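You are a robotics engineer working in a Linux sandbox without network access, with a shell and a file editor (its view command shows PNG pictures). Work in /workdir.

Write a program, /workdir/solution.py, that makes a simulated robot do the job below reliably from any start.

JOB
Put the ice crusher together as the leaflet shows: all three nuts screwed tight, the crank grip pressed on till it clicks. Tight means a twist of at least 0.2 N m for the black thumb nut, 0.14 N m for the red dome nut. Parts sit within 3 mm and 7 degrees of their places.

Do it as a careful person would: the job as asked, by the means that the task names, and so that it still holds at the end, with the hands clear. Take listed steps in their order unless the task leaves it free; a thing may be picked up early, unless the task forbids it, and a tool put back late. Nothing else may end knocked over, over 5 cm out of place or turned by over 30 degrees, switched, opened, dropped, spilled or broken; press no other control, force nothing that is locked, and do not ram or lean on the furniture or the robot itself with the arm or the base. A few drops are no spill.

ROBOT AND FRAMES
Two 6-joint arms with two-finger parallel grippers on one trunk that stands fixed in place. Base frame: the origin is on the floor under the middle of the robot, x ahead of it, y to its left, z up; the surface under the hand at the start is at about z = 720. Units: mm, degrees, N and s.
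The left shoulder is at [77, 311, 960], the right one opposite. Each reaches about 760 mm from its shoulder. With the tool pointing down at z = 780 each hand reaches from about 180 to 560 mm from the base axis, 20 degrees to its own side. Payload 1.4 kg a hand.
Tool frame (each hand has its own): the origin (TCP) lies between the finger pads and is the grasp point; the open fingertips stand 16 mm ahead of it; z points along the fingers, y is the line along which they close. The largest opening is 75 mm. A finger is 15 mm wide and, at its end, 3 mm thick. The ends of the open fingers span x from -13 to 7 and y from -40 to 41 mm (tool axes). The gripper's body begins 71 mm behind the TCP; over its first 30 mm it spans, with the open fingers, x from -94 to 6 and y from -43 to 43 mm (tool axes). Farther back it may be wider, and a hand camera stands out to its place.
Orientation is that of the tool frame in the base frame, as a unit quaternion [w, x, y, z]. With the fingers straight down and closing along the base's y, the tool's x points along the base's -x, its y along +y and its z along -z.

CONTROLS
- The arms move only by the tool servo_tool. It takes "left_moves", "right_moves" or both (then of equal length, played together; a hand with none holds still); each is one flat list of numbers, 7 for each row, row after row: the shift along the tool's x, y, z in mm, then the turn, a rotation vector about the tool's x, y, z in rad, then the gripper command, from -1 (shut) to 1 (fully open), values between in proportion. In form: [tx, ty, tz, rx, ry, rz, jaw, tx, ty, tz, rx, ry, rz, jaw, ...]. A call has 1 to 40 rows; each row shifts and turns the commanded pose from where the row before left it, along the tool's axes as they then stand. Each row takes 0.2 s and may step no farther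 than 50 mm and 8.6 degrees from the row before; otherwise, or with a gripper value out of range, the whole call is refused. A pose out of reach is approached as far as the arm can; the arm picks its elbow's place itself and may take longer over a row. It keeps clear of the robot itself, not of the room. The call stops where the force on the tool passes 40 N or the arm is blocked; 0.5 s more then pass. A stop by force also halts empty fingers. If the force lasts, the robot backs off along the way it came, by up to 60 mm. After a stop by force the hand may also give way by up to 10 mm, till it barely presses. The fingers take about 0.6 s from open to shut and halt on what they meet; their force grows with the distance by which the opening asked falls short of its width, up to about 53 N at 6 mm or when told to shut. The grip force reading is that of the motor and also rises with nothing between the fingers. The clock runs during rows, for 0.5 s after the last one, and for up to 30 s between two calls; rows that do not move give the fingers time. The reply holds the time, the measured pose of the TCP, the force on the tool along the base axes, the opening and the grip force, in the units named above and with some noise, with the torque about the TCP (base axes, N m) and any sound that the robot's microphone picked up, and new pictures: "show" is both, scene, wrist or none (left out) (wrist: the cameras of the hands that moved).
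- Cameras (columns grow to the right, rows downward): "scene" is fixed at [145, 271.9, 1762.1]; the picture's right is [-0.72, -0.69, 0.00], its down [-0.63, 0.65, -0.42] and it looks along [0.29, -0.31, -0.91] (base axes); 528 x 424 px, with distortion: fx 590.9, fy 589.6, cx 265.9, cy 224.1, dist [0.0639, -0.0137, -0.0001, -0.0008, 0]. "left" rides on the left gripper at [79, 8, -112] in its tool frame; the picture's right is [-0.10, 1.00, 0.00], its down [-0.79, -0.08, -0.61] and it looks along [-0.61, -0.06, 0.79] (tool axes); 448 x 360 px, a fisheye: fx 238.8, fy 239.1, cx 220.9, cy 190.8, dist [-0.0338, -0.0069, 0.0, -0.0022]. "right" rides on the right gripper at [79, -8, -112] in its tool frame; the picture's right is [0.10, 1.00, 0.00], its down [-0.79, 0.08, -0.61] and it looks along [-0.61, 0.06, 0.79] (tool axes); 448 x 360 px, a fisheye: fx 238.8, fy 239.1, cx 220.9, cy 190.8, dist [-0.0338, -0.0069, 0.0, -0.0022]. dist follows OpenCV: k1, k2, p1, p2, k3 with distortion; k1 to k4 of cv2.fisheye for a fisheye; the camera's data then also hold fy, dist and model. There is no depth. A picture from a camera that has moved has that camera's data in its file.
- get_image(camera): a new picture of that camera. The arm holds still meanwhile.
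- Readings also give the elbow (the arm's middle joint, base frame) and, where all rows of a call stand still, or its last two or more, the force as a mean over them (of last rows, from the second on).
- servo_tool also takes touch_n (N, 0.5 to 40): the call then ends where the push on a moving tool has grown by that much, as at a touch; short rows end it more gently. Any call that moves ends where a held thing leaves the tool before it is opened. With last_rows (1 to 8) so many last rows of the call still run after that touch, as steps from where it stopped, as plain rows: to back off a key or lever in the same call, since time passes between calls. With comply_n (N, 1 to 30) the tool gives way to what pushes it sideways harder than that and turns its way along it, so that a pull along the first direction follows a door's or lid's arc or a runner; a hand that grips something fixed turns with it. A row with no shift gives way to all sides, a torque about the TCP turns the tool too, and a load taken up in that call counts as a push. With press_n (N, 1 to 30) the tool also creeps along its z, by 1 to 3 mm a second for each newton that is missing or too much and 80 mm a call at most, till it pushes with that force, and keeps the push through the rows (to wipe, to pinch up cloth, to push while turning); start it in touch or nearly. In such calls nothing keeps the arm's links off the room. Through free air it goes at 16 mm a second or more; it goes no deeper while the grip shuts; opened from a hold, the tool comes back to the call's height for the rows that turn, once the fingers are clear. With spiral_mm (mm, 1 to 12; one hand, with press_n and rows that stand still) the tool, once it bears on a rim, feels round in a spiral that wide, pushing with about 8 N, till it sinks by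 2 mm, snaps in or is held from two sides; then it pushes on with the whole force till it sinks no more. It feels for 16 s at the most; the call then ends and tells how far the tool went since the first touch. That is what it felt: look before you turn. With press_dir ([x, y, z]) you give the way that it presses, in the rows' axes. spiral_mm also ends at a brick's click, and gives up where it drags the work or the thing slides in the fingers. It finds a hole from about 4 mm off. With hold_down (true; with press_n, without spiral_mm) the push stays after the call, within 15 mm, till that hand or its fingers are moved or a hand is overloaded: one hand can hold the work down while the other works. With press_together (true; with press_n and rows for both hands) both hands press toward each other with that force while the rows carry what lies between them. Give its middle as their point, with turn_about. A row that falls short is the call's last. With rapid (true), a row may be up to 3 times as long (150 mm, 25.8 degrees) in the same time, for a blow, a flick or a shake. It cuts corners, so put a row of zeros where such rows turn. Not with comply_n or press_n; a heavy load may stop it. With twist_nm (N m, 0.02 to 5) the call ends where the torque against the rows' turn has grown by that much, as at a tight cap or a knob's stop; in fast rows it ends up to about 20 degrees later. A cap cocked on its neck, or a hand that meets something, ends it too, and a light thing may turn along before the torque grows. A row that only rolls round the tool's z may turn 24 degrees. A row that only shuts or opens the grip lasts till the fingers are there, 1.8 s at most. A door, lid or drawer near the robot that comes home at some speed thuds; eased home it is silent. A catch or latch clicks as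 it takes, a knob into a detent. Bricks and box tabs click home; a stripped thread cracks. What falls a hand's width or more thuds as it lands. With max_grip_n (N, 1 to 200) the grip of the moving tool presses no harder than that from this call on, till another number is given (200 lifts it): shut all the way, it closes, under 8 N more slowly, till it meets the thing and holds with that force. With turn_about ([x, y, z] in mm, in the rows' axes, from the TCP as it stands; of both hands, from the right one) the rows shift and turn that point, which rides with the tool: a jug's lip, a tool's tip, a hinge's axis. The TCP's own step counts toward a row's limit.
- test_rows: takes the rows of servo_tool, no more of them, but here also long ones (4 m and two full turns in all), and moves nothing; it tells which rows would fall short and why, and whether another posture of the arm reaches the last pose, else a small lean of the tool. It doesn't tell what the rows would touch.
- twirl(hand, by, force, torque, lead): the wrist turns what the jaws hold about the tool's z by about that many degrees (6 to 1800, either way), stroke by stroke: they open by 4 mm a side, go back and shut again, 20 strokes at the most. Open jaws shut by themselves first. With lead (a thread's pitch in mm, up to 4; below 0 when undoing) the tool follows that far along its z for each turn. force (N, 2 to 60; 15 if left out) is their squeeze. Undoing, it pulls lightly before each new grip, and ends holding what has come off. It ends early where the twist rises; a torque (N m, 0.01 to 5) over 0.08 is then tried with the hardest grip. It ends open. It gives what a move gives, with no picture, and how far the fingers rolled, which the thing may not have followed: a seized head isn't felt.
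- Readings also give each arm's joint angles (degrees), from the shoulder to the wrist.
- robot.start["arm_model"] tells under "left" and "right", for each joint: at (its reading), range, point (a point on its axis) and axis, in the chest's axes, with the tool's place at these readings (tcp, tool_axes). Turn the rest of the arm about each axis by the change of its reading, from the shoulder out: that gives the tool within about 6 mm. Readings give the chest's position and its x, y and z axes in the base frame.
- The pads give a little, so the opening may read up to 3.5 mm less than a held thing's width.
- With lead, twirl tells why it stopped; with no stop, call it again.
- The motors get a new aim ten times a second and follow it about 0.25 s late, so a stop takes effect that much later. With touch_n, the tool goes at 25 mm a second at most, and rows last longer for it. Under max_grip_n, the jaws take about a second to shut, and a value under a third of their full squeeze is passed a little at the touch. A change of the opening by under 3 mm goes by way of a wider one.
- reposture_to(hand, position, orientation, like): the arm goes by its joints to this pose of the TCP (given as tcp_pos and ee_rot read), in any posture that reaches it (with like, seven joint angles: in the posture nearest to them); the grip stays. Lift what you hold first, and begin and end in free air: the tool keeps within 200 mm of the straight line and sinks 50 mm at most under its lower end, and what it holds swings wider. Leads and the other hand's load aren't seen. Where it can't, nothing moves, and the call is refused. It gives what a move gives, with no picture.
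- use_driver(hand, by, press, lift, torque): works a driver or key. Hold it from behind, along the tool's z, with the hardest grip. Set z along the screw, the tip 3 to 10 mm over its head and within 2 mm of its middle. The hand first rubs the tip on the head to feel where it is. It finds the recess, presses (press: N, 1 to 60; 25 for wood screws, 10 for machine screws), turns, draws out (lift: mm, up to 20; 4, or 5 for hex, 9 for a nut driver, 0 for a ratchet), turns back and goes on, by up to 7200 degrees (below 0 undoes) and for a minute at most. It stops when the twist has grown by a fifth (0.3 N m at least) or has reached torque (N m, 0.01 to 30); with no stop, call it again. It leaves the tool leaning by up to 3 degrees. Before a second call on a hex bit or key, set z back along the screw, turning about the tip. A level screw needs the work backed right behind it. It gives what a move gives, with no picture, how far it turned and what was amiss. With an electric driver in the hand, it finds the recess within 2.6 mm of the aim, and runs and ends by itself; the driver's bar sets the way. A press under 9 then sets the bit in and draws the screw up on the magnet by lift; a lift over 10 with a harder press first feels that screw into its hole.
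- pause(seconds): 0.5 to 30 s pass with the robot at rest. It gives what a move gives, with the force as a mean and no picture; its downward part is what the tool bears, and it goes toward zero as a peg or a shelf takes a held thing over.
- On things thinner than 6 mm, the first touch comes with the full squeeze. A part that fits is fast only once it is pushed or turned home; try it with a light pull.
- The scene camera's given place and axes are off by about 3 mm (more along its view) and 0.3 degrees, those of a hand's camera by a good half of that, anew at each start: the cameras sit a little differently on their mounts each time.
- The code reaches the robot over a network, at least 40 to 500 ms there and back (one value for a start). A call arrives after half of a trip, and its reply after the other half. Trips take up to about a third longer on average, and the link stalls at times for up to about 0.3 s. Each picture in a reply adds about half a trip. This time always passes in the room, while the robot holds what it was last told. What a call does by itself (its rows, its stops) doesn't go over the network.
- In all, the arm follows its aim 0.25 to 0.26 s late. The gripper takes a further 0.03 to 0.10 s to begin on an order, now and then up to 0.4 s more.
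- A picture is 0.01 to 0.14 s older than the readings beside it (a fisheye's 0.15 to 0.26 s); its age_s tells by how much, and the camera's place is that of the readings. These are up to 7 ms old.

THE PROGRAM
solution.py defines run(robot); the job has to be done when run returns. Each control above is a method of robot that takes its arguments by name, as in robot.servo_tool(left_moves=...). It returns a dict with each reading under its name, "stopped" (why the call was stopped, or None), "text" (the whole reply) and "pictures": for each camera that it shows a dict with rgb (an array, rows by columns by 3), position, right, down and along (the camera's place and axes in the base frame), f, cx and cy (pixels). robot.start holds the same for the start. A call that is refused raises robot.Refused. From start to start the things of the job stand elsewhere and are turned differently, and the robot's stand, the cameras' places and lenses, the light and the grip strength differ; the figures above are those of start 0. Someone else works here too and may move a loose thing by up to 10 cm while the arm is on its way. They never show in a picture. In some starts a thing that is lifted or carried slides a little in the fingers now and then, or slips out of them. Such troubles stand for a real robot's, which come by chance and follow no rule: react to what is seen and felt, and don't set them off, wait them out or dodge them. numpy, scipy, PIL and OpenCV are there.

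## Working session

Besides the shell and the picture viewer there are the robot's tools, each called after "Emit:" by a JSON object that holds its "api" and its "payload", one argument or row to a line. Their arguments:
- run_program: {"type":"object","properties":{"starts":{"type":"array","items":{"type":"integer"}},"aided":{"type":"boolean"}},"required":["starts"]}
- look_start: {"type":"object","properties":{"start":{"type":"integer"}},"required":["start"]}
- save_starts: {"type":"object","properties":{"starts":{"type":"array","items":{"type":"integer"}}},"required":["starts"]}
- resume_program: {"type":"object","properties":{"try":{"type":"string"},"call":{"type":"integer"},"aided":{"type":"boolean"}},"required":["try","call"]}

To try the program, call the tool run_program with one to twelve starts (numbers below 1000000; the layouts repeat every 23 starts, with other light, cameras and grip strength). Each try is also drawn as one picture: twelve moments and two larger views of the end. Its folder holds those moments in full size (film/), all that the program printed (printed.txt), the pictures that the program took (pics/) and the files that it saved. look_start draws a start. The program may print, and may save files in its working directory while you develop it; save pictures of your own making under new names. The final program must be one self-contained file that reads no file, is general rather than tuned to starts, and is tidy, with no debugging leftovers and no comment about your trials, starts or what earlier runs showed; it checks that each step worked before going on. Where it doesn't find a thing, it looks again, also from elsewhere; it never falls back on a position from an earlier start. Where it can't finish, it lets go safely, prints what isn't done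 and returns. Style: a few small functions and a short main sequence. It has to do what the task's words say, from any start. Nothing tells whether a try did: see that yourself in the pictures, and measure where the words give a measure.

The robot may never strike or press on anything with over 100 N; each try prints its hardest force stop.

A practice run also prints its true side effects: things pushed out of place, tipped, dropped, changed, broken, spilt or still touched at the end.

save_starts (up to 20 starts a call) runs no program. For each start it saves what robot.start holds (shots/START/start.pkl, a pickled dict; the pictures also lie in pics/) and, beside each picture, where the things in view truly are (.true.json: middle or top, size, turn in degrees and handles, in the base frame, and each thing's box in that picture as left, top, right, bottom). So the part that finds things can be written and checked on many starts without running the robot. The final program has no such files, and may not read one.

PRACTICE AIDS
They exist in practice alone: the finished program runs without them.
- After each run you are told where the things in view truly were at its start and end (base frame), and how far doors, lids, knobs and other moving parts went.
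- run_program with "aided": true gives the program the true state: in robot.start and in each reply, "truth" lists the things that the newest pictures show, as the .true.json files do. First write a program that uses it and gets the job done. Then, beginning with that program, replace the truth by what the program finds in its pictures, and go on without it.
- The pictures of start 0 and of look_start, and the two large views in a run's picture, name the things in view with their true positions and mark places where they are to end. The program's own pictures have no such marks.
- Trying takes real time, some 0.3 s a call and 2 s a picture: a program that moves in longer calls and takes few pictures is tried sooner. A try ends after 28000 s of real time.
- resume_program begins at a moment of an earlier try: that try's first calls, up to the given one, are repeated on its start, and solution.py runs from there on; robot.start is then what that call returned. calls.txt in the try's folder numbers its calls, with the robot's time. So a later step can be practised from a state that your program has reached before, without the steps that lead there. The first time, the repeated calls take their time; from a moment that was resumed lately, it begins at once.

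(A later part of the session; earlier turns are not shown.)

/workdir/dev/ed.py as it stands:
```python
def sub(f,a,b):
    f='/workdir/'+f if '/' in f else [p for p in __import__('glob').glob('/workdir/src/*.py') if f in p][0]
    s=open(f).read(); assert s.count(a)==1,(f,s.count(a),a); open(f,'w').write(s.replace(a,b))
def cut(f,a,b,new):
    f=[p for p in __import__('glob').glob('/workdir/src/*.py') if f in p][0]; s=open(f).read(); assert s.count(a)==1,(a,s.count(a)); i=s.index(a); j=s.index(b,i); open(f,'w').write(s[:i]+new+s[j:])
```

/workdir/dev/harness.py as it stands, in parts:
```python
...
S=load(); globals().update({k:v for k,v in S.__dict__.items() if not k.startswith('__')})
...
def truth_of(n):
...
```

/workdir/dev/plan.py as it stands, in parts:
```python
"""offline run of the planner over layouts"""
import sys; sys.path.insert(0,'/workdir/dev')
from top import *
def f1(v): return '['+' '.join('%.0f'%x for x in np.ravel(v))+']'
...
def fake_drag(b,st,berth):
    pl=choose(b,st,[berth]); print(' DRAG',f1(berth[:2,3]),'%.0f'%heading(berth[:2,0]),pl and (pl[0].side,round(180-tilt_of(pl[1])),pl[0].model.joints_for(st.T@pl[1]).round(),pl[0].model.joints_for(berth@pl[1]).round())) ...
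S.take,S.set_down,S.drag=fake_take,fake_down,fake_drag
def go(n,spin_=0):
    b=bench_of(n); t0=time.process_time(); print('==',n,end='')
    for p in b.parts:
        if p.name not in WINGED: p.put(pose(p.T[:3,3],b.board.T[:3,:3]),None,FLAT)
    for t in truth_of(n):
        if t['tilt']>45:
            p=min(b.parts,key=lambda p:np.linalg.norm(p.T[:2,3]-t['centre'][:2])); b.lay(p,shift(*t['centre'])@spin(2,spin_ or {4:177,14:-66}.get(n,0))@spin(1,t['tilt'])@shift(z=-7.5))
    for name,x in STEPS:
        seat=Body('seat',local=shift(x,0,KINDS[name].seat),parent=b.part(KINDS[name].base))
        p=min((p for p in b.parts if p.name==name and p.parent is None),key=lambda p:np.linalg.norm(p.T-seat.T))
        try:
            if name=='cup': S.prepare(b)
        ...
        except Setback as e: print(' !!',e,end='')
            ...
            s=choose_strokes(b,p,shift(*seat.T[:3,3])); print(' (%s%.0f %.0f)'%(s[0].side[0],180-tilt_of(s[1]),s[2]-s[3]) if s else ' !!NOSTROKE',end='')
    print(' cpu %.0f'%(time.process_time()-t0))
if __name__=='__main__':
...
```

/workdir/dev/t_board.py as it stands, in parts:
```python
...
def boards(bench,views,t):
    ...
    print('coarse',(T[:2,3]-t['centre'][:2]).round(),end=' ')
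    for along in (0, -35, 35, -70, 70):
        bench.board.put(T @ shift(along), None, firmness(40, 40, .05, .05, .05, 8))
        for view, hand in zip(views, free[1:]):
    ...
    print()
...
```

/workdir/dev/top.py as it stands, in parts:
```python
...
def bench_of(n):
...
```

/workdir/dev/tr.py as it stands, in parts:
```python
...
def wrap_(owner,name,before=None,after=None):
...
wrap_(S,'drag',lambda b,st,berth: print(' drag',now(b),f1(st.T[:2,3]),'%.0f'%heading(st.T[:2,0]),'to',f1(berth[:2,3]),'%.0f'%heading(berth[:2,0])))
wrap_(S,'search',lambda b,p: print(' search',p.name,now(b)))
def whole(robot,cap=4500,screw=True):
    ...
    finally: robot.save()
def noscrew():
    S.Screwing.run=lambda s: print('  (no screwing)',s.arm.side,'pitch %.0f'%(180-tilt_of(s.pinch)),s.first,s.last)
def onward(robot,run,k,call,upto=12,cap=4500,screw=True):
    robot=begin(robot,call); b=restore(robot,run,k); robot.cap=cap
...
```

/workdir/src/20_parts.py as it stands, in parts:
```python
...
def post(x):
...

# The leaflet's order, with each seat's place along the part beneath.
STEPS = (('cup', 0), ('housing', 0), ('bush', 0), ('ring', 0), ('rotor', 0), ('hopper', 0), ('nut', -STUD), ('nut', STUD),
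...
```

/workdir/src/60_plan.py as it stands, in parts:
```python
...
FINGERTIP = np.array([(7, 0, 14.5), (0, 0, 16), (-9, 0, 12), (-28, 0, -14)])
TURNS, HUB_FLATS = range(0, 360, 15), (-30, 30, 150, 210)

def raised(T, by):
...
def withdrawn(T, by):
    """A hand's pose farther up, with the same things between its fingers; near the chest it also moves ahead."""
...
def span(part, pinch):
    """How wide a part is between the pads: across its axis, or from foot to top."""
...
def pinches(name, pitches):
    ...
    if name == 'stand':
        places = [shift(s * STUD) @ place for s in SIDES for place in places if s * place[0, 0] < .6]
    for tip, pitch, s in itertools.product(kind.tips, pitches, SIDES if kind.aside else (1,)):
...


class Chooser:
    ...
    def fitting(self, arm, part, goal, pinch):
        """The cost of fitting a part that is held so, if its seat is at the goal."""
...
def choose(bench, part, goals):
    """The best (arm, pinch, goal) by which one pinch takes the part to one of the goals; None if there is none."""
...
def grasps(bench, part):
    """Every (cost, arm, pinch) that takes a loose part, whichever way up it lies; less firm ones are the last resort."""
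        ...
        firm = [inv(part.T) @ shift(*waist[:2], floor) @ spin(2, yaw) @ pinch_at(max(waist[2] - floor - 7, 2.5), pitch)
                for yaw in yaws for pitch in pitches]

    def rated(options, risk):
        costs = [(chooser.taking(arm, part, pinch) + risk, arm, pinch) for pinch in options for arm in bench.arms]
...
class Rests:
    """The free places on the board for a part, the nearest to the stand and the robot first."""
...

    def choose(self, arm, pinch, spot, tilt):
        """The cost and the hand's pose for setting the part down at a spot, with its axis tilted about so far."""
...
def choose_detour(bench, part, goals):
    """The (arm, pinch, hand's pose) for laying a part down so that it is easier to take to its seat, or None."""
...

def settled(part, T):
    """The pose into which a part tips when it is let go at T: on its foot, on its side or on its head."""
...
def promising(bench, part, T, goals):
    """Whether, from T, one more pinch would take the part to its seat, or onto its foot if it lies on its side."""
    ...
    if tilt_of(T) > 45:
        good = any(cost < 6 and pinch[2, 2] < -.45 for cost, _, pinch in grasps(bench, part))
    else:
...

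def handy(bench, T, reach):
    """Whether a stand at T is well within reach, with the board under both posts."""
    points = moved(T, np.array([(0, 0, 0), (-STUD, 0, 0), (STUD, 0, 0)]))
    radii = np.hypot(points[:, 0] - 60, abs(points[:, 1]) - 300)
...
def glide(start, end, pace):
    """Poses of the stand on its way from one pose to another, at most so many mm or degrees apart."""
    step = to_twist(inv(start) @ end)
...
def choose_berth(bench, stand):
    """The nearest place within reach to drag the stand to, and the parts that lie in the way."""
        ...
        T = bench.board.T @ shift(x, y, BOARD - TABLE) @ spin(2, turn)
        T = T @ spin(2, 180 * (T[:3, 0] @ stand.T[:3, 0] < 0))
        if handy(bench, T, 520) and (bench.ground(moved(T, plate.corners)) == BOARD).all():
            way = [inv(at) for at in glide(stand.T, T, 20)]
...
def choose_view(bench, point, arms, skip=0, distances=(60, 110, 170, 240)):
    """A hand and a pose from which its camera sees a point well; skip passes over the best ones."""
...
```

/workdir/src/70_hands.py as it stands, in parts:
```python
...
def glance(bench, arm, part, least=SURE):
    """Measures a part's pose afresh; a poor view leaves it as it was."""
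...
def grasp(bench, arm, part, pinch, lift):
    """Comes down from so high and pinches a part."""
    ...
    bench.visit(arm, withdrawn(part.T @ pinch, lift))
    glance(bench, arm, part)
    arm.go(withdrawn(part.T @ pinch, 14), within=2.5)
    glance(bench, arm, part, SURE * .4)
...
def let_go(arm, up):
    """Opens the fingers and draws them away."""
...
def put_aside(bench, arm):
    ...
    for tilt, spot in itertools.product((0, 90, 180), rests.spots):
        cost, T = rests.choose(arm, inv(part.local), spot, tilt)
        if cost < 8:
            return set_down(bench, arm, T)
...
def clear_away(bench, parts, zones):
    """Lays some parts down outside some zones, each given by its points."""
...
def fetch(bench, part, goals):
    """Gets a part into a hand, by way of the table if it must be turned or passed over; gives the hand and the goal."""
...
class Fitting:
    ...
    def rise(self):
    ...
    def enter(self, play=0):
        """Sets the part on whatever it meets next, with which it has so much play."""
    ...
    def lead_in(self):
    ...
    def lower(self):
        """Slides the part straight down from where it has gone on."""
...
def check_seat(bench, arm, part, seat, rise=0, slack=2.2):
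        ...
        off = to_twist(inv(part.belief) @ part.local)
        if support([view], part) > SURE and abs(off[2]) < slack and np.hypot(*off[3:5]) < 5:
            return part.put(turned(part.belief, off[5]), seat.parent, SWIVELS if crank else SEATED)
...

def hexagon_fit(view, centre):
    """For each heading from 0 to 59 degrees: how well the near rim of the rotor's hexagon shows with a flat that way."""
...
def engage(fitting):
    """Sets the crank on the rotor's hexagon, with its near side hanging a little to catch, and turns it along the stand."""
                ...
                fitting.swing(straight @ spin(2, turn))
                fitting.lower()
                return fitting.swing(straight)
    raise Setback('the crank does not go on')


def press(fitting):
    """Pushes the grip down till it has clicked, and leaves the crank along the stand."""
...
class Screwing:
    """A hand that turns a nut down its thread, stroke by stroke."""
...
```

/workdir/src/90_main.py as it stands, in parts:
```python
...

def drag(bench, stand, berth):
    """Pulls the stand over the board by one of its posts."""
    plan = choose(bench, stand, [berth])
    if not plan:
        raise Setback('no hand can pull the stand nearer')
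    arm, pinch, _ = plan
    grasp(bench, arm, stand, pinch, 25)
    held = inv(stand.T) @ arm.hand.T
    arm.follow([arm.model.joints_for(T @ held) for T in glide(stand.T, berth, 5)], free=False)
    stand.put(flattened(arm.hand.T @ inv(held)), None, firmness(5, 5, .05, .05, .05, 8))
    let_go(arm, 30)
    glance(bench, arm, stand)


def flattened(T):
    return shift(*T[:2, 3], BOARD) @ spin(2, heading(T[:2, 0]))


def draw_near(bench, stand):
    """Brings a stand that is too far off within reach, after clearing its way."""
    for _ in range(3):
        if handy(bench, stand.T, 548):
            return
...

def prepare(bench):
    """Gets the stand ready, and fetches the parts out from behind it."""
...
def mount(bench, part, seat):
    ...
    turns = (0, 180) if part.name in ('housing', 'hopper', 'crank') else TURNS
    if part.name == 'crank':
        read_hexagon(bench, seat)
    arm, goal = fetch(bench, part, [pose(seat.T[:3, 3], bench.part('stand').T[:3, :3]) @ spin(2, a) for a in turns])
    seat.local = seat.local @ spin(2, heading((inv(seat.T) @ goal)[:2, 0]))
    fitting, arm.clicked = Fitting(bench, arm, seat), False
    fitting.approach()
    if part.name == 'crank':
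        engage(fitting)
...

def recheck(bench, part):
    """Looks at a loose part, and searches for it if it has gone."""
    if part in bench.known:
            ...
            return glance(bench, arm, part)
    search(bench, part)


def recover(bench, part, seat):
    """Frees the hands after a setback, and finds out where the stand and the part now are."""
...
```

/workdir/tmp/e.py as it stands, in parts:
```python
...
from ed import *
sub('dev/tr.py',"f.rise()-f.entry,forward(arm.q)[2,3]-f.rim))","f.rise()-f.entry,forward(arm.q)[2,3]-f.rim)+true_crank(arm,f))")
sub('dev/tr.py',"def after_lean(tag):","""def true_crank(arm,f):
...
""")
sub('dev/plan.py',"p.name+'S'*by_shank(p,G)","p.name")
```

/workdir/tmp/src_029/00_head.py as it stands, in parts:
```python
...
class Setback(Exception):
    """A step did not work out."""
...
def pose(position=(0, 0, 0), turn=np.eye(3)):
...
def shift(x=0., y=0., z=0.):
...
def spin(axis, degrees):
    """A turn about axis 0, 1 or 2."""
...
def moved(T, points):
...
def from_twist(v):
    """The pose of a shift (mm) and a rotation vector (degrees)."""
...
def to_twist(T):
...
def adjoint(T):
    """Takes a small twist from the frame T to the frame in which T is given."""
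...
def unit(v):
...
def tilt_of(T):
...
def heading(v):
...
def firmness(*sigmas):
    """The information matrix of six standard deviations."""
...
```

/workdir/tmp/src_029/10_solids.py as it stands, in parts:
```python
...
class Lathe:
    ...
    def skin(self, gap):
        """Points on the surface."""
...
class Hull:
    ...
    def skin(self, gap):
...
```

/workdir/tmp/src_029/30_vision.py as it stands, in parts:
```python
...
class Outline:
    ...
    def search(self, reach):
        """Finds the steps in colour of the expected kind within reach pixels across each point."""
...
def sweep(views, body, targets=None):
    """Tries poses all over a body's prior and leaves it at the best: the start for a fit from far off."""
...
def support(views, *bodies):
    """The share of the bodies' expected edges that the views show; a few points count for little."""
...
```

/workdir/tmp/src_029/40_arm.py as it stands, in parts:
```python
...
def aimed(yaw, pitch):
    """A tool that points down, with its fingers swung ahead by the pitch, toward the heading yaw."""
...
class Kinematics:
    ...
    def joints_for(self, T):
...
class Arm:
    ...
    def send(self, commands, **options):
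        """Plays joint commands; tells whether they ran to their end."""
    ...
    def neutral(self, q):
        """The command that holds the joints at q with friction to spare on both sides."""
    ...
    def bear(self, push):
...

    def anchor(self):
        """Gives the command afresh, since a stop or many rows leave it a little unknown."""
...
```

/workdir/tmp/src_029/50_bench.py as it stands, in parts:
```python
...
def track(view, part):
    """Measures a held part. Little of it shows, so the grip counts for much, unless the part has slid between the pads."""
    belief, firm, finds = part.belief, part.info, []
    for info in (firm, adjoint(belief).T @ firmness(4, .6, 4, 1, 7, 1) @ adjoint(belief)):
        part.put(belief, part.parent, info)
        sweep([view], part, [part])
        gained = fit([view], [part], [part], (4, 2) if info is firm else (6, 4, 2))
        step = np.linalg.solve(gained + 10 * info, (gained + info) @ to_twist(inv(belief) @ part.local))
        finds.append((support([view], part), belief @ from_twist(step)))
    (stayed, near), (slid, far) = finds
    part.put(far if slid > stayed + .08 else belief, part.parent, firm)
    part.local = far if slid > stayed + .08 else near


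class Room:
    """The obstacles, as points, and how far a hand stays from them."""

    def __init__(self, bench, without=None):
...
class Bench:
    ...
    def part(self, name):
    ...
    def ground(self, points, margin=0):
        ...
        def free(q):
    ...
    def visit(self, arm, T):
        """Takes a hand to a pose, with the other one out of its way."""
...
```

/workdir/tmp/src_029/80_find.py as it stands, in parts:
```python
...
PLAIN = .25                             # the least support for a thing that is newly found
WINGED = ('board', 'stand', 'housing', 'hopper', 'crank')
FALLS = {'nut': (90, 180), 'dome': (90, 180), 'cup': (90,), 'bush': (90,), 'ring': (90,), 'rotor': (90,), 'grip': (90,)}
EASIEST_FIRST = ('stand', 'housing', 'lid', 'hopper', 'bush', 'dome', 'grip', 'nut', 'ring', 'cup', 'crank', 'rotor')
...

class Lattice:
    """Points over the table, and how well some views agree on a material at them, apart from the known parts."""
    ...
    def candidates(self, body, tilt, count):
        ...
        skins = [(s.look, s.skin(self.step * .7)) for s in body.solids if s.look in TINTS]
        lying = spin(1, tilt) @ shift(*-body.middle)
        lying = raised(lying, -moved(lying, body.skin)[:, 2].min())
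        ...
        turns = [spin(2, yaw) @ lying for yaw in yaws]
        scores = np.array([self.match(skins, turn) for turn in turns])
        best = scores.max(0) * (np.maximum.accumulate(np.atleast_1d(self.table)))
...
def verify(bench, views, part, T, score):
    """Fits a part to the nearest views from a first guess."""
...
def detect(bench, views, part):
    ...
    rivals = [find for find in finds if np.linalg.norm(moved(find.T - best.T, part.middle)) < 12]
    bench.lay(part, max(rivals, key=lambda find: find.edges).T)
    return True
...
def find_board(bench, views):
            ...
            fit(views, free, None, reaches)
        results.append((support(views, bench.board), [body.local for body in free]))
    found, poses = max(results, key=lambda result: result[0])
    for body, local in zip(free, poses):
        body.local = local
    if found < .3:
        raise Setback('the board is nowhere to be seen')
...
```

```bash
cd /workdir; cat > tmp/e4.py <<'E'
import sys; sys.path.insert(0,'/workdir/dev')
from ed import *
# drag
sub('40_',"    def anchor(self):",'''    def haul(self, poses):
        """Drags something heavy through poses that lie 2 mm apart; the command gains whatever the arm lags."""
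        for _ in range(16):
            k = np.argmin([np.linalg.norm((T - self.hand.T)[:3, 3]) for T in poses])
            if k >= len(poses) - 2 or np.linalg.norm(self.reply[self.side + '_contact_force']) > 24:
                break
            goal = self.command + self.model.joints_for(poses[min(k + 7, len(poses) - 1)]) - self.q
            self.send([*np.linspace(self.command, goal, 4)[1:], goal])
        self.send(np.linspace(self.command, self.neutral(self.q), 6)[1:])

    def anchor(self):''')
sub('60_',"        places = [shift(s * STUD) @ place for s in SIDES for place in places if s * place[0, 0] < .6]","        places = [shift(STUD) @ place for place in places if place[0, 0] < .6]")
sub('60_',"""        T = T @ spin(2, 180 * (T[:3, 0] @ stand.T[:3, 0] < 0))
""","""        T = facing(T, stand.T)
""")
sub('60_',"def handy(bench",'''def facing(T, other):
    """The stand is alike at both ends: T, or T turned end for end, whichever is more like the other pose."""
    return T @ spin(2, 180 * (T[:3, 0] @ other[:3, 0] < 0))


def trailed(T, post):
    """The stand's pose once a post has been pulled to this point; it swings about the other one."""
    return shift(*post[:2], BOARD) @ spin(2, heading(post - moved(T, -POST))) @ shift(*-POST)


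def choose_pull(bench, stand, berth):
    """The (arm, pinch, stand's pose) that pull the post which lags most some way toward its place."""
    ends = [(T, moved(facing(berth, T) - T, POST)) for T in (stand.T, stand.T @ spin(2, 180))]
    for T, way in sorted(ends, key=lambda end: -np.linalg.norm(end[1])):
        stand.put(T, None, FLAT)
        plan = choose(bench, stand, [trailed(T, moved(T, POST) + unit(way) * np.clip(np.linalg.norm(way), 10, 55))])
        if plan:
            return plan
    raise Setback('no hand can pull the stand nearer')


def handy(bench''')
sub('60_',"points = moved(T, np.array([(0, 0, 0), (-STUD, 0, 0), (STUD, 0, 0)]))","points = moved(T, np.outer((0, -1, 1), POST))")
sub('60_',"TURNS, HUB_FLATS","POST = np.array([STUD, 0, 0])\nTURNS, HUB_FLATS")
sub('60_','"""Poses of the stand on its way from one pose to another,','"""Poses on the way from one pose to another,')
cut('90_','def drag(','def prepare','''def drag(bench, stand, berth):
    """Pulls the stand over the board by one of its posts."""
    arm, pinch, goal = choose_pull(bench, stand, berth)
    grasp(bench, arm, stand, pinch, 25)
    held, hinge = inv(stand.T) @ arm.hand.T, adjoint(shift(*-POST))
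    arm.haul([T @ held for T in glide(stand.T, goal, 2)])
    stand.put(trailed(stand.T, moved(arm.hand.T @ inv(held), POST)), None, hinge.T @ firmness(4, 4, .05, .05, .05, 7) @ hinge)
    let_go(arm, 30)
    glance(bench, arm, stand)


def draw_near(bench, stand):
    """Brings a stand that is too far off within reach, after clearing its way."""
    if not handy(bench, stand.T, 548):
        berth, blocking = choose_berth(bench, stand)
        clear_away(bench, blocking, [moved(T, stand.solids[0].skin(15)) for T in glide(stand.T, berth, 20)])
        for _ in range(8):
            if not handy(bench, stand.T, 535):
                drag(bench, stand, berth)


''')
# board
sub('80_',"for along in (0, -35, 35, -70, 70):","for guess in (0, -30, 30):")
sub('80_',"T @ shift(along), None","T @ shift(guess), None")
sub('80_',"""        results.append((support(views, bench.board), [body.local for body in free]))
""","""        offs = [(to_twist(inv(hand.belief) @ hand.local), hand.info) for hand in free[1:]]
        doubt = sum(off @ info @ off for off, info in offs) / 250
        results.append((support(views, bench.board) - doubt, [body.local for body in free]))
""")
sub('80_',"    if found < .3:","    if found < .2:")
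# track
cut('50_',"    belief, firm, finds = part","class Room",'''    belief, firm, finds = part.belief, part.info, []
    slides = shift(*-4 * part.parent.T[2, :3]) @ belief, adjoint(belief).T @ firmness(4, .6, 4, .7, 7, 1) @ adjoint(belief)
    for start, info in ((belief, firm), slides):
        part.put(start, part.parent, info)
        sweep([view], part, [part])
        gained = fit([view], [part], [part], (4, 2) if info is firm else (6, 4, 2))
        step = np.linalg.solve(gained + 10 * info, (gained + info) @ to_twist(inv(start) @ part.local))
        finds.append((support([view], part), start @ from_twist(step)))
    (stayed, near), (slid, far) = finds
    has_slid = slid > 1.6 * stayed + .03
    part.put(far if has_slid else belief, part.parent, firm)
    part.local = far if has_slid else near


''')
sub('70_',"""    glance(bench, arm, part)
    arm.go(withdrawn(part.T @ pinch, 14)""","""    glance(bench, arm, part, SURE * .5 if bench.mishaps else SURE)
    arm.go(withdrawn(part.T @ pinch, 14)""")
# recheck
cut('90_','def recheck','def recover','''def recheck(bench, stand):
    """Looks at the stand, and searches for it if it has gone."""
    if stand in bench.known:
        with contextlib.suppress(Setback):
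            arm, T = choose_view(bench, moved(stand.T, stand.middle), bench.arms, 0, (170, 240))
            bench.visit(arm, T)
            return glance(bench, arm, stand, PLAIN)
    search(bench, stand)


''')
sub('90_',"        recheck(bench, part)\n","        search(bench, part)\n")
# lying parts
cut('80_',"        lying = spin(1, tilt) @ shift(*-body.middle)","        scores = np.array","        turns = attitudes(body, tilt)\n")
sub('80_',"class Lattice:",'''def attitudes(body, tilt):
    """The poses in which a body may lie with its axis tilted so far and its middle over the origin."""
    lying = spin(1, tilt) @ shift(*-body.middle)
    lying = raised(lying, -moved(lying, body.skin)[:, 2].min())
    yaws = range(0, 360 if body.name == 'crank' or tilt == 90 else 180 if body.name in WINGED else 1, 20 if tilt else 6)
    return [spin(2, yaw) @ lying for yaw in yaws]


class Lattice:''')
sub('80_',"""    bench.lay(part, max(rivals,""","""    middle = moved(best.T, part.middle)
    if part.radius < 25 and any(45 < tilt_of(find.T) < 135 and find.support > .7 * best.support for find in rivals):
        floor = shift(*middle[:2], bench.ground(middle[None])[0])
        rivals += [verify(bench, views, part, floor @ T, 0) for T in attitudes(part, 90)]
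    bench.results = finds + rivals
    bench.lay(part, max(rivals,""")
# grip, mount
sub('90_',"""    if part.name == 'crank':
        engage(fitting)
    else:
        fitting.lead_in()
        fitting.enter()
        press(fitting) if part.name == 'grip' else fitting.lower()
""","""    {'crank': engage, 'grip': press}.get(part.name, insert)(fitting)
""")
sub('70_',"def hexagon_fit",'''def insert(fitting):
    fitting.lead_in()
    fitting.enter()
    fitting.lower()


def hexagon_fit''')
sub('70_',"""    fitting.lower()
    for force in range(6, 22, 3):
        arm.bear(force)
        if arm.clicked:
            break
""","""    fitting.enter(2.5)
    fitting.lower()
    for force in range(6, 22, 3):
        if not arm.clicked and fitting.rise() > -5:
            arm.bear(force)
""")
sub('70_',"if support([view], part) > SURE and abs(off[2])","if support([view], part) > SURE * (1 + crank / 2) and abs(off[2])")
sub('dev/plan.py',"""    pl=choose(b,st,[berth]); print(' DRAG',f1(berth[:2,3]),'%.0f'%heading(berth[:2,0]),pl and (pl[0].side,round(180-tilt_of(pl[1])),pl[0].model.joints_for(st.T@pl[1]).round(),pl[0].model.joints_for(berth@pl[1]).round())); st.put(berth,None,FLAT)""",
"""    a,G,T=choose_pull(b,st,berth); print(' DRAG',f1(st.T[:2,3]),'>',f1(T[:2,3]),'%.0f'%heading(T[:2,0]),a.side[0],round(180-tilt_of(G)),'z%.0f'%G[2,3],a.model.joints_for(st.T@G).round(),end=''); st.put(T,None,FLAT)""")
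sub('dev/tr.py',"def noscrew():\n    S.Screwing.run=lambda s: print(","def noscrew():\n    real=S.Screwing.run\n    S.Screwing.run=lambda s: real(s) if s.nut.name=='dome' else print(")
sub('dev/tr.py',"wrap_(S,'search',","""def after_haul(r,arm,P): print('  hauled c%d left'%arm.robot.n,f1((P[-1]-arm.hand.T)[:3,3]),'of %.0f'%np.linalg.norm((P[-1]-P[0])[:3,3]),[(round(np.linalg.norm(e['rep'][arm.side+'_contact_force'])),*[t['tilt'] for t in e['rep'].get('truth') or [] if t['name']=='crusher stand']) for e in arm.robot.log[-9:] if e['call']=='servo_tool'])
wrap_(S.Arm,'haul',None,after_haul)
wrap_(S,'search',""")
E
python3 tmp/e4.py && (python3 dev/plan.py 4 15 0 1 2 3 5 6 7 8 9 > tmp/p1.txt 2>&1 & python3 dev/plan.py 19 11 10 12 13 14 16 17 18 20 21 22 > tmp/p2.txt 2>&1; wait); cat tmp/p1.txt tmp/p2.txt | sed -E 's/ J3 / /g; s/ (cup|bush|ring|lid|housing|rotor|hopper):[lr]-?[0-9]+ [0-9]+\/[0-9]+//g' | cut -c1-700
```

```text
== 4 rotor:l15 94 DOWN [295 14 729] tilt 0 crank:l42 137 DOWN [303 64 729] tilt 0 DRAG [501 22] > [477 40] 86 l 30 z86 [-22.  44.  84.  23.  -8.  14.] ring:l0 155 DOWN [361 40 729] tilt 0 nut:r118 80 DOWN [271 -5 741] tilt 90 nut:r38 136 DOWN [361 14 729] tilt 0 nut:r30 114/86 (r15 115) nut:r28 108 DOWN [361 14 729] tilt 0 nut:l15 101/71 (l15 120) crank:l30 140/69 dome:r28 128 DOWN [339 40 729] tilt 0 dome:l30 129/72 (l42 120) grip:l28 109 DOWN [339 40 729] tilt 0 grip:l30 129/78 cpu 82
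== 15 crank:l30 97 DOWN [409 -14 729] tilt 0 DRAG [637 32] > [589 48] 148 l 30 z86 [-23.  54.  66.  30.  -1.   2.] DRAG [589 48] > [557 46] -51 r 52 z59 [27. 69. 55.  5.  1. -1.] DRAG [557 46] > [531 37] -72 r 42 z60 [ 26.  61.  64.  14.   8. -10.] DRAG [531 37] > [505 19] -91 r 30 z86 [28. 54. 66. 30.  3. -5.] nut:l30 101/85 (l15 110) nut:r52 66/112 (r30 105) crank:l42 118/77 dome:r42 86/73 (l42 105) grip:l30 143/66 cpu 33
== 0 nut:l30 126/92 (l15 120) nut:r30 126/88 (r15 130) crank:r42 153/79 dome:l42 105/86 (l42 115) grip:l30 71/73 cpu 37
== 1 nut:l52 57/115 (l15 105) nut:r30 68/95 (r15 165) crank:r30 118/67 dome:r30 128/69 (r42 115) grip:l42 120/86 cpu 35
== 2 nut:r52 130/70 (l15 120) nut:r30 135/88 (r15 130) crank:l30 120/63 dome:l30 122/64 (l42 115) grip:r42 77/89 cpu 38
== 3 nut:r30 151/93 (r15 90) nut:r30 80/121 (r15 200) crank:r15 133/80 dome:r28 133 DOWN [311 -257 729] tilt 0 dome:r15 145/78 (r15 125) grip:r15 106/85 cpu 42
== 5 nut:l30 69/92 (l15 120) nut:r152 97 DOWN [363 60 741] tilt 90 nut:l54 97 DOWN [367 40 729] tilt 0 nut:r30 107/88 (r15 130) crank:l30 92/63 dome:l52 83/101 (l42 115) grip:l30 142/73 cpu 59
== 6 bush:r42 153 DOWN [311 -257 729] tilt 0 nut:r42 132/101 (r15 90) nut:r15 88 DOWN [311 -257 729] tilt 0 nut:r15 145/103 (r15 200) crank:r15 108/80 dome:r28 130 DOWN [311 -257 729] tilt 0 dome:r15 145/78 (r15 125) grip:r15 72/85 cpu 76
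== 7 nut:r15 119/72 (r15 100) nut:r15 80/108 (r15 195) crank:r15 118/82 dome:r30 151/101 (r15 130) grip:r28 130 DOWN [327 -201 729] tilt 0 grip:r15 137/89 cpu 40
== 8 nut:r15 130/110 (r15 200) nut:r28 103 DOWN [288 -58 729] tilt 0 nut:r30 141/88 (r15 135) crank:l52 126/55 dome:r30 128/98 (r30 140) grip:r30 84/77 cpu 54
== 9 nut:r30 68/61 (l15 105) nut:r15 110/70 (r15 165) crank:r30 115/67 dome:l42 85/76 (r42 115) grip:r30 76/77 cpu 36
== 19 rotor:l30 112 DOWN [401 -64 729] tilt 0 nut:r30 88 DOWN [401 66 729] tilt 0 crank:l30 85 DOWN [416 169 729] tilt 0 DRAG [644 1] > [589 -2] -175 r 42 z85 [29. 51. 78. 10.  5. -5.] DRAG [589 -2] > [558 -4] -176 r 30 z86 [33. 48. 77. 25.  1. -2.] DRAG [558 -4] > [532 14] 24 l 52 z59 [-22.  68.  56.  10. -26.  22.] DRAG [532 14] > [514 35] 45 l 42 z60 [-23.  57.  72.  10.  -8.   9.] nut:r30 94/86 (r30 140) nut:l52 35/93 !!NOSTROKE crank:r52 86/82 dome:r52 128 DOWN [401 92 729] tilt 0 dome:l42 136/81 (l52 120) grip:r42 82/86 cpu 81
== 11 rotor:r42 96 DOWN [401 40 729] tilt 0 DRAG [582 14] > [553 12] -110 r 42 z60 [ 21.  52.  80.   8.  16. -18.] DRAG [553 12] > [519 3] -127 r 30 z86 [ 26.  46.  81.  24.   7. -13.] DRAG [519 3] > [495 13] 72 l 30 z86 [-24.  53.  67.  30.  -6.  11.] nut:r30 121/90 (r15 140) !! no hand can take the nut (l15 80) crank:r42 99/79 dome:r42 147/77 (l42 110) grip:l42 114/84 cpu 46
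== 10 nut:l30 55/92 (l15 120) nut:r30 66/88 (r15 130) crank:r42 124/79 dome:l42 88/86 (l42 115) grip:l42 90/70 cpu 36
== 12 nut:r42 77/73 (l15 105) nut:r15 139/70 (r15 165) crank:l42 110/75 dome:l52 135/92 (r42 115) grip:l42 115/86 cpu 37
== 13 nut:l30 70/66 (l30 90) nut:r30 153/79 (r30 95) crank:r42 131/69 dome:r42 139/76 (r52 110) grip:l42 130/71 cpu 30
== 14 nut:r83 44 DOWN [296 19 742] tilt 90 nut:l105 113 DOWN [296 19 742] tilt 90 nut:l105 113 DOWN [296 19 742] tilt 90 nut:l105 113 DOWN [296 19 742] tilt 90 nut:l105 113 DOWN [296 19 742] tilt 90 !! no hand can take the nut to its place (l15 120) nut:r30 118/88 (r15 130) crank:l30 135/63 dome:l42 87/86 (l42 115) grip:r52 69/81 cpu 68
== 16 nut:l30 112/92 (l15 120) nut:r52 73/118 (r15 130) crank:r52 67 DOWN [331 42 729] tilt 0 crank:r42 127/79 dome:r42 121/81 (l42 115) grip:l42 97/70 cpu 48
== 17 dome:r28 134 DOWN [308 -291 729] tilt 0 nut:r15 85/106 (r15 195) nut:r15 128/82 (r15 95) crank:r15 126/86 dome:r15 146/84 (r15 140) grip:r15 157/68 cpu 43
== 18 nut:l30 82/92 (l15 120) nut:r30 152/88 (r15 130) crank:l30 107/63 dome:r52 138/96 (l42 115) grip:l30 148/73 cpu 44
== 20 nut:r30 51/94 (r15 100) nut:r15 79/108 (r15 195) crank:r15 117/82 dome:r15 140/80 (r15 130) grip:r30 78/85 cpu 35
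== 21 nut:l15 113/66 (l15 120) nut:r30 71/88 (r15 130) crank:r42 114/79 dome:r42 133/81 (l42 115) grip:r52 74/81 cpu 43
== 22 nut:l42 70/109 (l15 120) nut:r42 63/105 (r15 130) crank:r30 71 DOWN [337 -14 729] tilt 0 crank:r42 137/79 dome:l42 99/86 (l42 115) grip:l30 153/73 cpu 37
```

```bash
cd /workdir; cat > tmp/a.py <<'E'
import sys; sys.path.insert(0,'/workdir/dev')
from plan import *
b=bench_of(14)
for p in b.parts:
    if p.name not in WINGED: p.put(pose(p.T[:3,3],b.board.T[:3,:3]),None,FLAT)
for p,(name,x) in list(zip(b.parts[1:],STEPS))[:6]: p.put(shift(x,0,KINDS[name].seat),b.part(KINDS[name].base),SEATED)
p=min(b.parts,key=lambda p:np.linalg.norm(p.T[:2,3]-[589,-13])); b.lay(p,shift(589,-13,732)@spin(2,-66)@spin(1,90)@shift(z=-7.5))
seat=b.part('stand').T@shift(-STUD,0,135.5); goals=[seat@spin(2,a) for a in TURNS]
a,G,T=choose_detour(b,p,goals); b.lay(p,settled(p,T@inv(G))); print(p.T[:3,3],heading(p.T[:2,2]),b.part('stand').T[:3,3])
gs=grasps(b,p); print([(round(c,1),a.side[0],round(G[2,2],2)) for c,a,G in gs if G[2,2]<-.3])
rests=Rests(b,p); print(len(rests.spots))
for spot in rests.spots[:8]:
    print(spot.round(),[(a.side[0],round(G[2,2],2),round(rests.choose(a,G,spot,0)[0],1)) for c,a,G in gs if G[2,2]<-.3][:8])
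E
python3 tmp/a.py
```

```text
[295.84  19.16 741.5 ] -45.0 [482.  14. 729.]
[(np.float64(3.8), 'r', np.float64(-0.5))]
141
[301.  14. 729.] [('r', np.float64(-0.5), inf)]
[301. -12. 729.] [('r', np.float64(-0.5), inf)]
[345.  40. 729.] [('r', np.float64(-0.5), inf)]
[323.  14. 729.] [('r', np.float64(-0.5), inf)]
[301. -38. 729.] [('r', np.float64(-0.5), inf)]
[323.  40. 729.] [('r', np.float64(-0.5), inf)]
[367.  40. 729.] [('r', np.float64(-0.5), inf)]
[367.  66. 729.] [('r', np.float64(-0.5), inf)]
```

```bash
cd /workdir; cat > tmp/e5.py <<'E'
import sys; sys.path.insert(0,'/workdir/dev')
from ed import *
sub('60_',"""                for yaw in yaws for pitch in pitches]
""","""                for yaw in yaws for pitch in pitches]
        firm = [raised(pinch, max(2 - moved(pinch, FINGERTIP)[:, 2].min(), 0) * (pinch[2, 2] < -.3)) for pinch in firm]
""")
cut('90_',"            if not handy(bench, stand.T, 535):","def prepare","""            if max(np.linalg.norm(moved(facing(berth, stand.T) - stand.T, s * POST)) for s in SIDES) > 22:
                drag(bench, stand, berth)


""")
E
python3 tmp/e5.py; cat > dev/plan_lying.py <<'E'
import sys; sys.path.insert(0,'/workdir/dev')
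from plan import *
def one(n,yaw):
    b=bench_of(n); t0=time.process_time(); print('==',n,yaw,end='')
    for p in b.parts:
        if p.name not in WINGED: p.put(pose(p.T[:3,3],b.board.T[:3,:3]),None,FLAT)
    t=[t for t in truth_of(n) if t['tilt']>45][0]
    p=min(b.parts,key=lambda p:np.linalg.norm(p.T[:2,3]-t['centre'][:2])); b.lay(p,shift(*t['centre'])@spin(2,yaw)@spin(1,t['tilt'])@shift(z=-7.5))
    st=b.part('stand')
    if not handy(b,st.T,548): st.put(choose_berth(b,st)[0],None,FLAT)
    for q,(name,x) in list(zip(b.parts[1:],STEPS))[:6]: q.put(shift(x,0,KINDS[name].seat),b.part(KINDS[name].base),SEATED)
    seat=st.T@shift(-STUD,0,135.5)
    try: S.fetch(b,p,[seat@spin(2,a) for a in TURNS])
    except Setback as e: print(' !!',e,end='')
    print(' cpu %.0f'%(time.process_time()-t0))
for n in map(int,sys.argv[1:]):
    for yaw in range(-20,340,45): one(n,yaw)
E
(python3 dev/plan_lying.py 14 > tmp/p1.txt 2>&1 &  (python3 dev/plan_lying.py 4; python3 dev/plan.py 19 15) > tmp/p2.txt 2>&1; wait); cat tmp/p1.txt tmp/p2.txt | sed -E 's/ J3 / /g; s/ (cup|bush|ring|lid|housing|rotor|hopper):[lr]-?[0-9]+ [0-9]+\/[0-9]+//g; s/ 7[0-9]+\] tilt/]/g' | cut -c1-800
```

```text
== 14 -20 nut:r90 68 DOWN [296 19] 90 nut:l105 113 DOWN [296 19] 90 nut:l105 113 DOWN [296 19] 90 nut:l105 113 DOWN [296 19] 90 nut:l105 113 DOWN [296 19] 90 !! no hand can take the nut to its place cpu 25
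== 14 25 nut:r130 71 DOWN [296 9] 90 nut:l90 113 DOWN [296 9] 90 nut:l90 113 DOWN [296 9] 90 nut:l90 113 DOWN [296 9] 90 nut:l90 113 DOWN [296 9] 90 !! no hand can take the nut to its place cpu 28
== 14 70 nut:r142 68 DOWN [297 8] 90 nut:l62 114 DOWN [301 14] 0 nut:l15 113 cpu 9
== 14 115 nut:l38 70 DOWN [301 14] 0 nut:l15 113 cpu 7
== 14 160 nut:r90 69 DOWN [306 -17] 90 nut:l75 108 DOWN [306 9] 90 nut:l75 114 DOWN [306 9] 90 nut:l75 114 DOWN [306 9] 90 nut:l75 114 DOWN [306 9] 90 !! no hand can take the nut to its place cpu 33
== 14 205 !! no hand can take the nut cpu 4
== 14 250 nut:r38 70 DOWN [301 14] 0 nut:l15 113 cpu 9
== 14 295 nut:r80 71 DOWN [296 19] 90 nut:l105 113 DOWN [296 19] 90 nut:l105 113 DOWN [296 19] 90 nut:l105 113 DOWN [296 19] 90 nut:l105 113 DOWN [296 19] 90 !! no hand can take the nut to its place cpu 36
== 4 -20 nut:l54 78 DOWN [295 40] 0 nut:l15 120 cpu 11
== 4 25 !! no hand can take the nut cpu 10
== 4 70 nut:l90 79 DOWN [245 -42] 90 nut:l48 95 DOWN [295 40] 0 nut:l15 120 cpu 25
== 4 115 nut:r97 68 DOWN [322 19] 90 nut:l62 91 DOWN [295 40] 0 nut:l15 120 cpu 19
== 4 160 nut:l118 90 DOWN [271 33] 90 nut:l38 139 DOWN [295 40] 0 nut:l15 120 cpu 15
== 4 205 nut:r117 69 DOWN [269 46] 90 nut:r48 114 DOWN [295 14] 0 nut:l15 114 cpu 19
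== 4 250 nut:l90 89 DOWN [322 19] 90 nut:l62 91 DOWN [295 40] 0 nut:l15 120 cpu 24
== 4 295 nut:r83 69 DOWN [244 -10] 90 nut:l62 60 DOWN [295 40] 0 nut:l15 120 cpu 33
== 19 rotor:l30 112 DOWN [401 -64] 0 nut:r30 88 DOWN [401 66] 0 crank:l30 85 DOWN [416 169] 0 DRAG [644 1] > [589 -2] -175 r 42 z85 [29. 51. 78. 10.  5. -5.] DRAG [589 -2] > [558 -4] -176 r 30 z86 [33. 48. 77. 25.  1. -2.] DRAG [558 -4] > [532 14] 24 l 52 z59 [-22.  68.  56.  10. -26.  22.] DRAG [532 14] > [514 35] 45 l 42 z60 [-23.  57.  72.  10.  -8.   9.] DRAG [514 35] > [501 64] 63 l 30 z86 [-22.  52.  70.  28.  -4.   7.] nut:l42 133/97 (r30 135) nut:l52 54/111 (l15 80) crank:r52 86/84 dome:r52 129/82 (l42 115) grip:r42 82/82 cpu 67
== 15 crank:l30 97 DOWN [409 -14] 0 DRAG [637 32] > [589 48] 148 l 30 z86 [-23.  54.  66.  30.  -1.   2.] DRAG [589 48] > [557 46] -51 r 52 z59 [27. 69. 55.  5.  1. -1.] DRAG [557 46] > [531 37] -72 r 42 z60 [ 26.  61.  64.  14.   8. -10.] DRAG [531 37] > [505 19] -91 r 30 z86 [28. 54. 66. 30.  3. -5.] nut:l30 101/85 (l15 110) nut:r52 66/112 (r30 105) crank:l42 118/77 dome:r42 86/73 (l42 105) grip:l30 143/66 cpu 48
```

```bash
cd /workdir; cat > tmp/e6.py <<'E'
import sys; sys.path.insert(0,'/workdir/dev')
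from ed import *
cut('60_',"    def choose(self, arm, pinch, spot, tilt):","def settled",'''    def ways(self, arm, pinch, spot, tilt):
        """Each (cost, hand's pose) for setting the part down at a spot, with its axis tilted about so far."""
        part = self.part
        for pitch in (-30, -15, *PITCHES):
            held = aimed(0, pitch) @ inv(pinch)
            skin, askew = moved(held, part.skin), abs(tilt_of(held) - tilt)
            foot = np.r_[moved(held, part.middle)[:2], skin[:, 2].min()]
            for turn in TURNS if askew < 22 else ():
                place = shift(*spot) @ spin(2, turn) @ shift(*-foot)
                points, T = moved(place, skin[::9]), place @ aimed(0, pitch)
                cost = askew / 4 + self.chooser.cost(arm, T, span(part, pinch) + 14, (0, HOVER), .3)
                if (cost < np.inf and (abs(moved(inv(self.board), points)[:, :2]) < [296, 146]).all()
                        and self.taken.query(points[:, :2])[0].min() > 12):
                    yield cost, T


def choose_detour(bench, part, goals):
    """The (arm, pinch, hand's pose) for laying a part down so that it is easier to take to its seat, or None."""
    rests, options, tilt = Rests(bench, part), {}, 90 * round(tilt_of(part.T) / 90)
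    for cost, arm, pinch in grasps(bench, part):
        options.setdefault((arm, round(pinch[2, 2], 1), round(pinch[2, 0], 1)), (cost, arm, pinch))
    for aim, spot in itertools.product(sorted({max(tilt - 90, 0), tilt}), rests.spots[:12] + rests.spots[12::6]):
        plans = [(cost + more, arm, pinch, T) for cost, arm, pinch in options.values()
                 for more, T in rests.ways(arm, pinch, spot, aim)]
        alike, tried = 30 if aim == 90 or part.name in WINGED else 360, set()
        for _, arm, pinch, T in sorted(plans, key=lambda plan: plan[0]):
            facing_way = heading((T @ inv(pinch))[:2, 2 if aim == 90 else 0]) % 360 // alike
            if facing_way not in tried and promising(bench, part, T @ inv(pinch), goals):
                return arm, pinch, T
            tried.add(facing_way)


''')
sub('60_',"pinch[2, 2] < -.45 for cost","pinch[2, 2] < -.6 for cost")
sub('70_',"        cost, T = rests.choose(arm, inv(part.local), spot, tilt)\n","        cost, T = min(rests.ways(arm, inv(part.local), spot, tilt), key=lambda way: way[0], default=(np.inf, None))\n")
sub('80_',"WINGED = ('board', 'stand', 'housing', 'hopper', 'crank')\n","")
sub('20_',"# The leaflet's order","WINGED = ('board', 'stand', 'housing', 'hopper', 'crank')           # the others are round\n\n# The leaflet's order")
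E
python3 tmp/e6.py; (python3 dev/plan_lying.py 14 > tmp/p1.txt 2>&1 &  (python3 dev/plan_lying.py 4; python3 dev/plan.py 5) > tmp/p2.txt 2>&1; wait); cat tmp/p1.txt tmp/p2.txt | sed -E 's/ J3 / /g; s/ (cup|bush|ring|lid|housing|rotor|hopper):[lr]-?[0-9]+ [0-9]+\/[0-9]+//g; s/ 7[0-9]+\] tilt/]/g' | cut -c1-400
```

```text
== 14 -20 nut:r90 68 DOWN [299 21] 90 nut:r48 122 DOWN [301 14] 0 nut:l15 113 cpu 11
== 14 25 nut:r130 71 DOWN [297 8] 90 nut:l62 114 DOWN [301 14] 0 nut:l15 113 cpu 12
== 14 70 nut:r142 68 DOWN [297 8] 90 nut:l62 114 DOWN [301 14] 0 nut:l15 113 cpu 9
== 14 115 nut:l38 70 DOWN [301 14] 0 nut:l15 113 cpu 6
== 14 160 nut:r90 69 DOWN [305 8] 90 nut:l32 155 DOWN [301 14] 0 nut:l15 113 cpu 14
== 14 205 !! no hand can take the nut cpu 5
== 14 250 nut:r38 70 DOWN [301 14] 0 nut:l15 113 cpu 9
== 14 295 nut:r83 44 DOWN [299 21] 90 nut:r48 122 DOWN [301 14] 0 nut:l15 113 cpu 14
== 4 -20 nut:l54 78 DOWN [295 40] 0 nut:l15 120 cpu 15
== 4 25 !! no hand can take the nut cpu 12
== 4 70 nut:l90 79 DOWN [271 33] 90 nut:l38 139 DOWN [295 40] 0 nut:l15 120 cpu 15
== 4 115 nut:r97 68 DOWN [297 47] 90 nut:l62 79 DOWN [295 40] 0 nut:l15 120 cpu 19
== 4 160 nut:l118 90 DOWN [299 34] 90 nut:l38 156 DOWN [295 40] 0 nut:l15 120 cpu 14
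== 4 205 nut:r117 69 DOWN [293 47] 90 nut:r48 119 DOWN [295 14] 0 nut:l15 114 cpu 17
== 4 250 nut:l90 89 DOWN [275 47] 90 nut:l54 71 DOWN [295 40] 0 nut:l15 120 cpu 17
== 4 295 nut:r83 69 DOWN [299 46] 90 nut:r38 143 DOWN [295 14] 0 nut:l15 114 cpu 20
== 5 nut:l30 69/92 (l15 120) nut:r152 97 DOWN [365 33] 90 nut:l54 111 DOWN [367 40] 0 nut:r30 107/88 (r15 130) crank:l30 92/63 dome:l52 83/101 (l42 115) grip:l30 142/73 cpu 70
```

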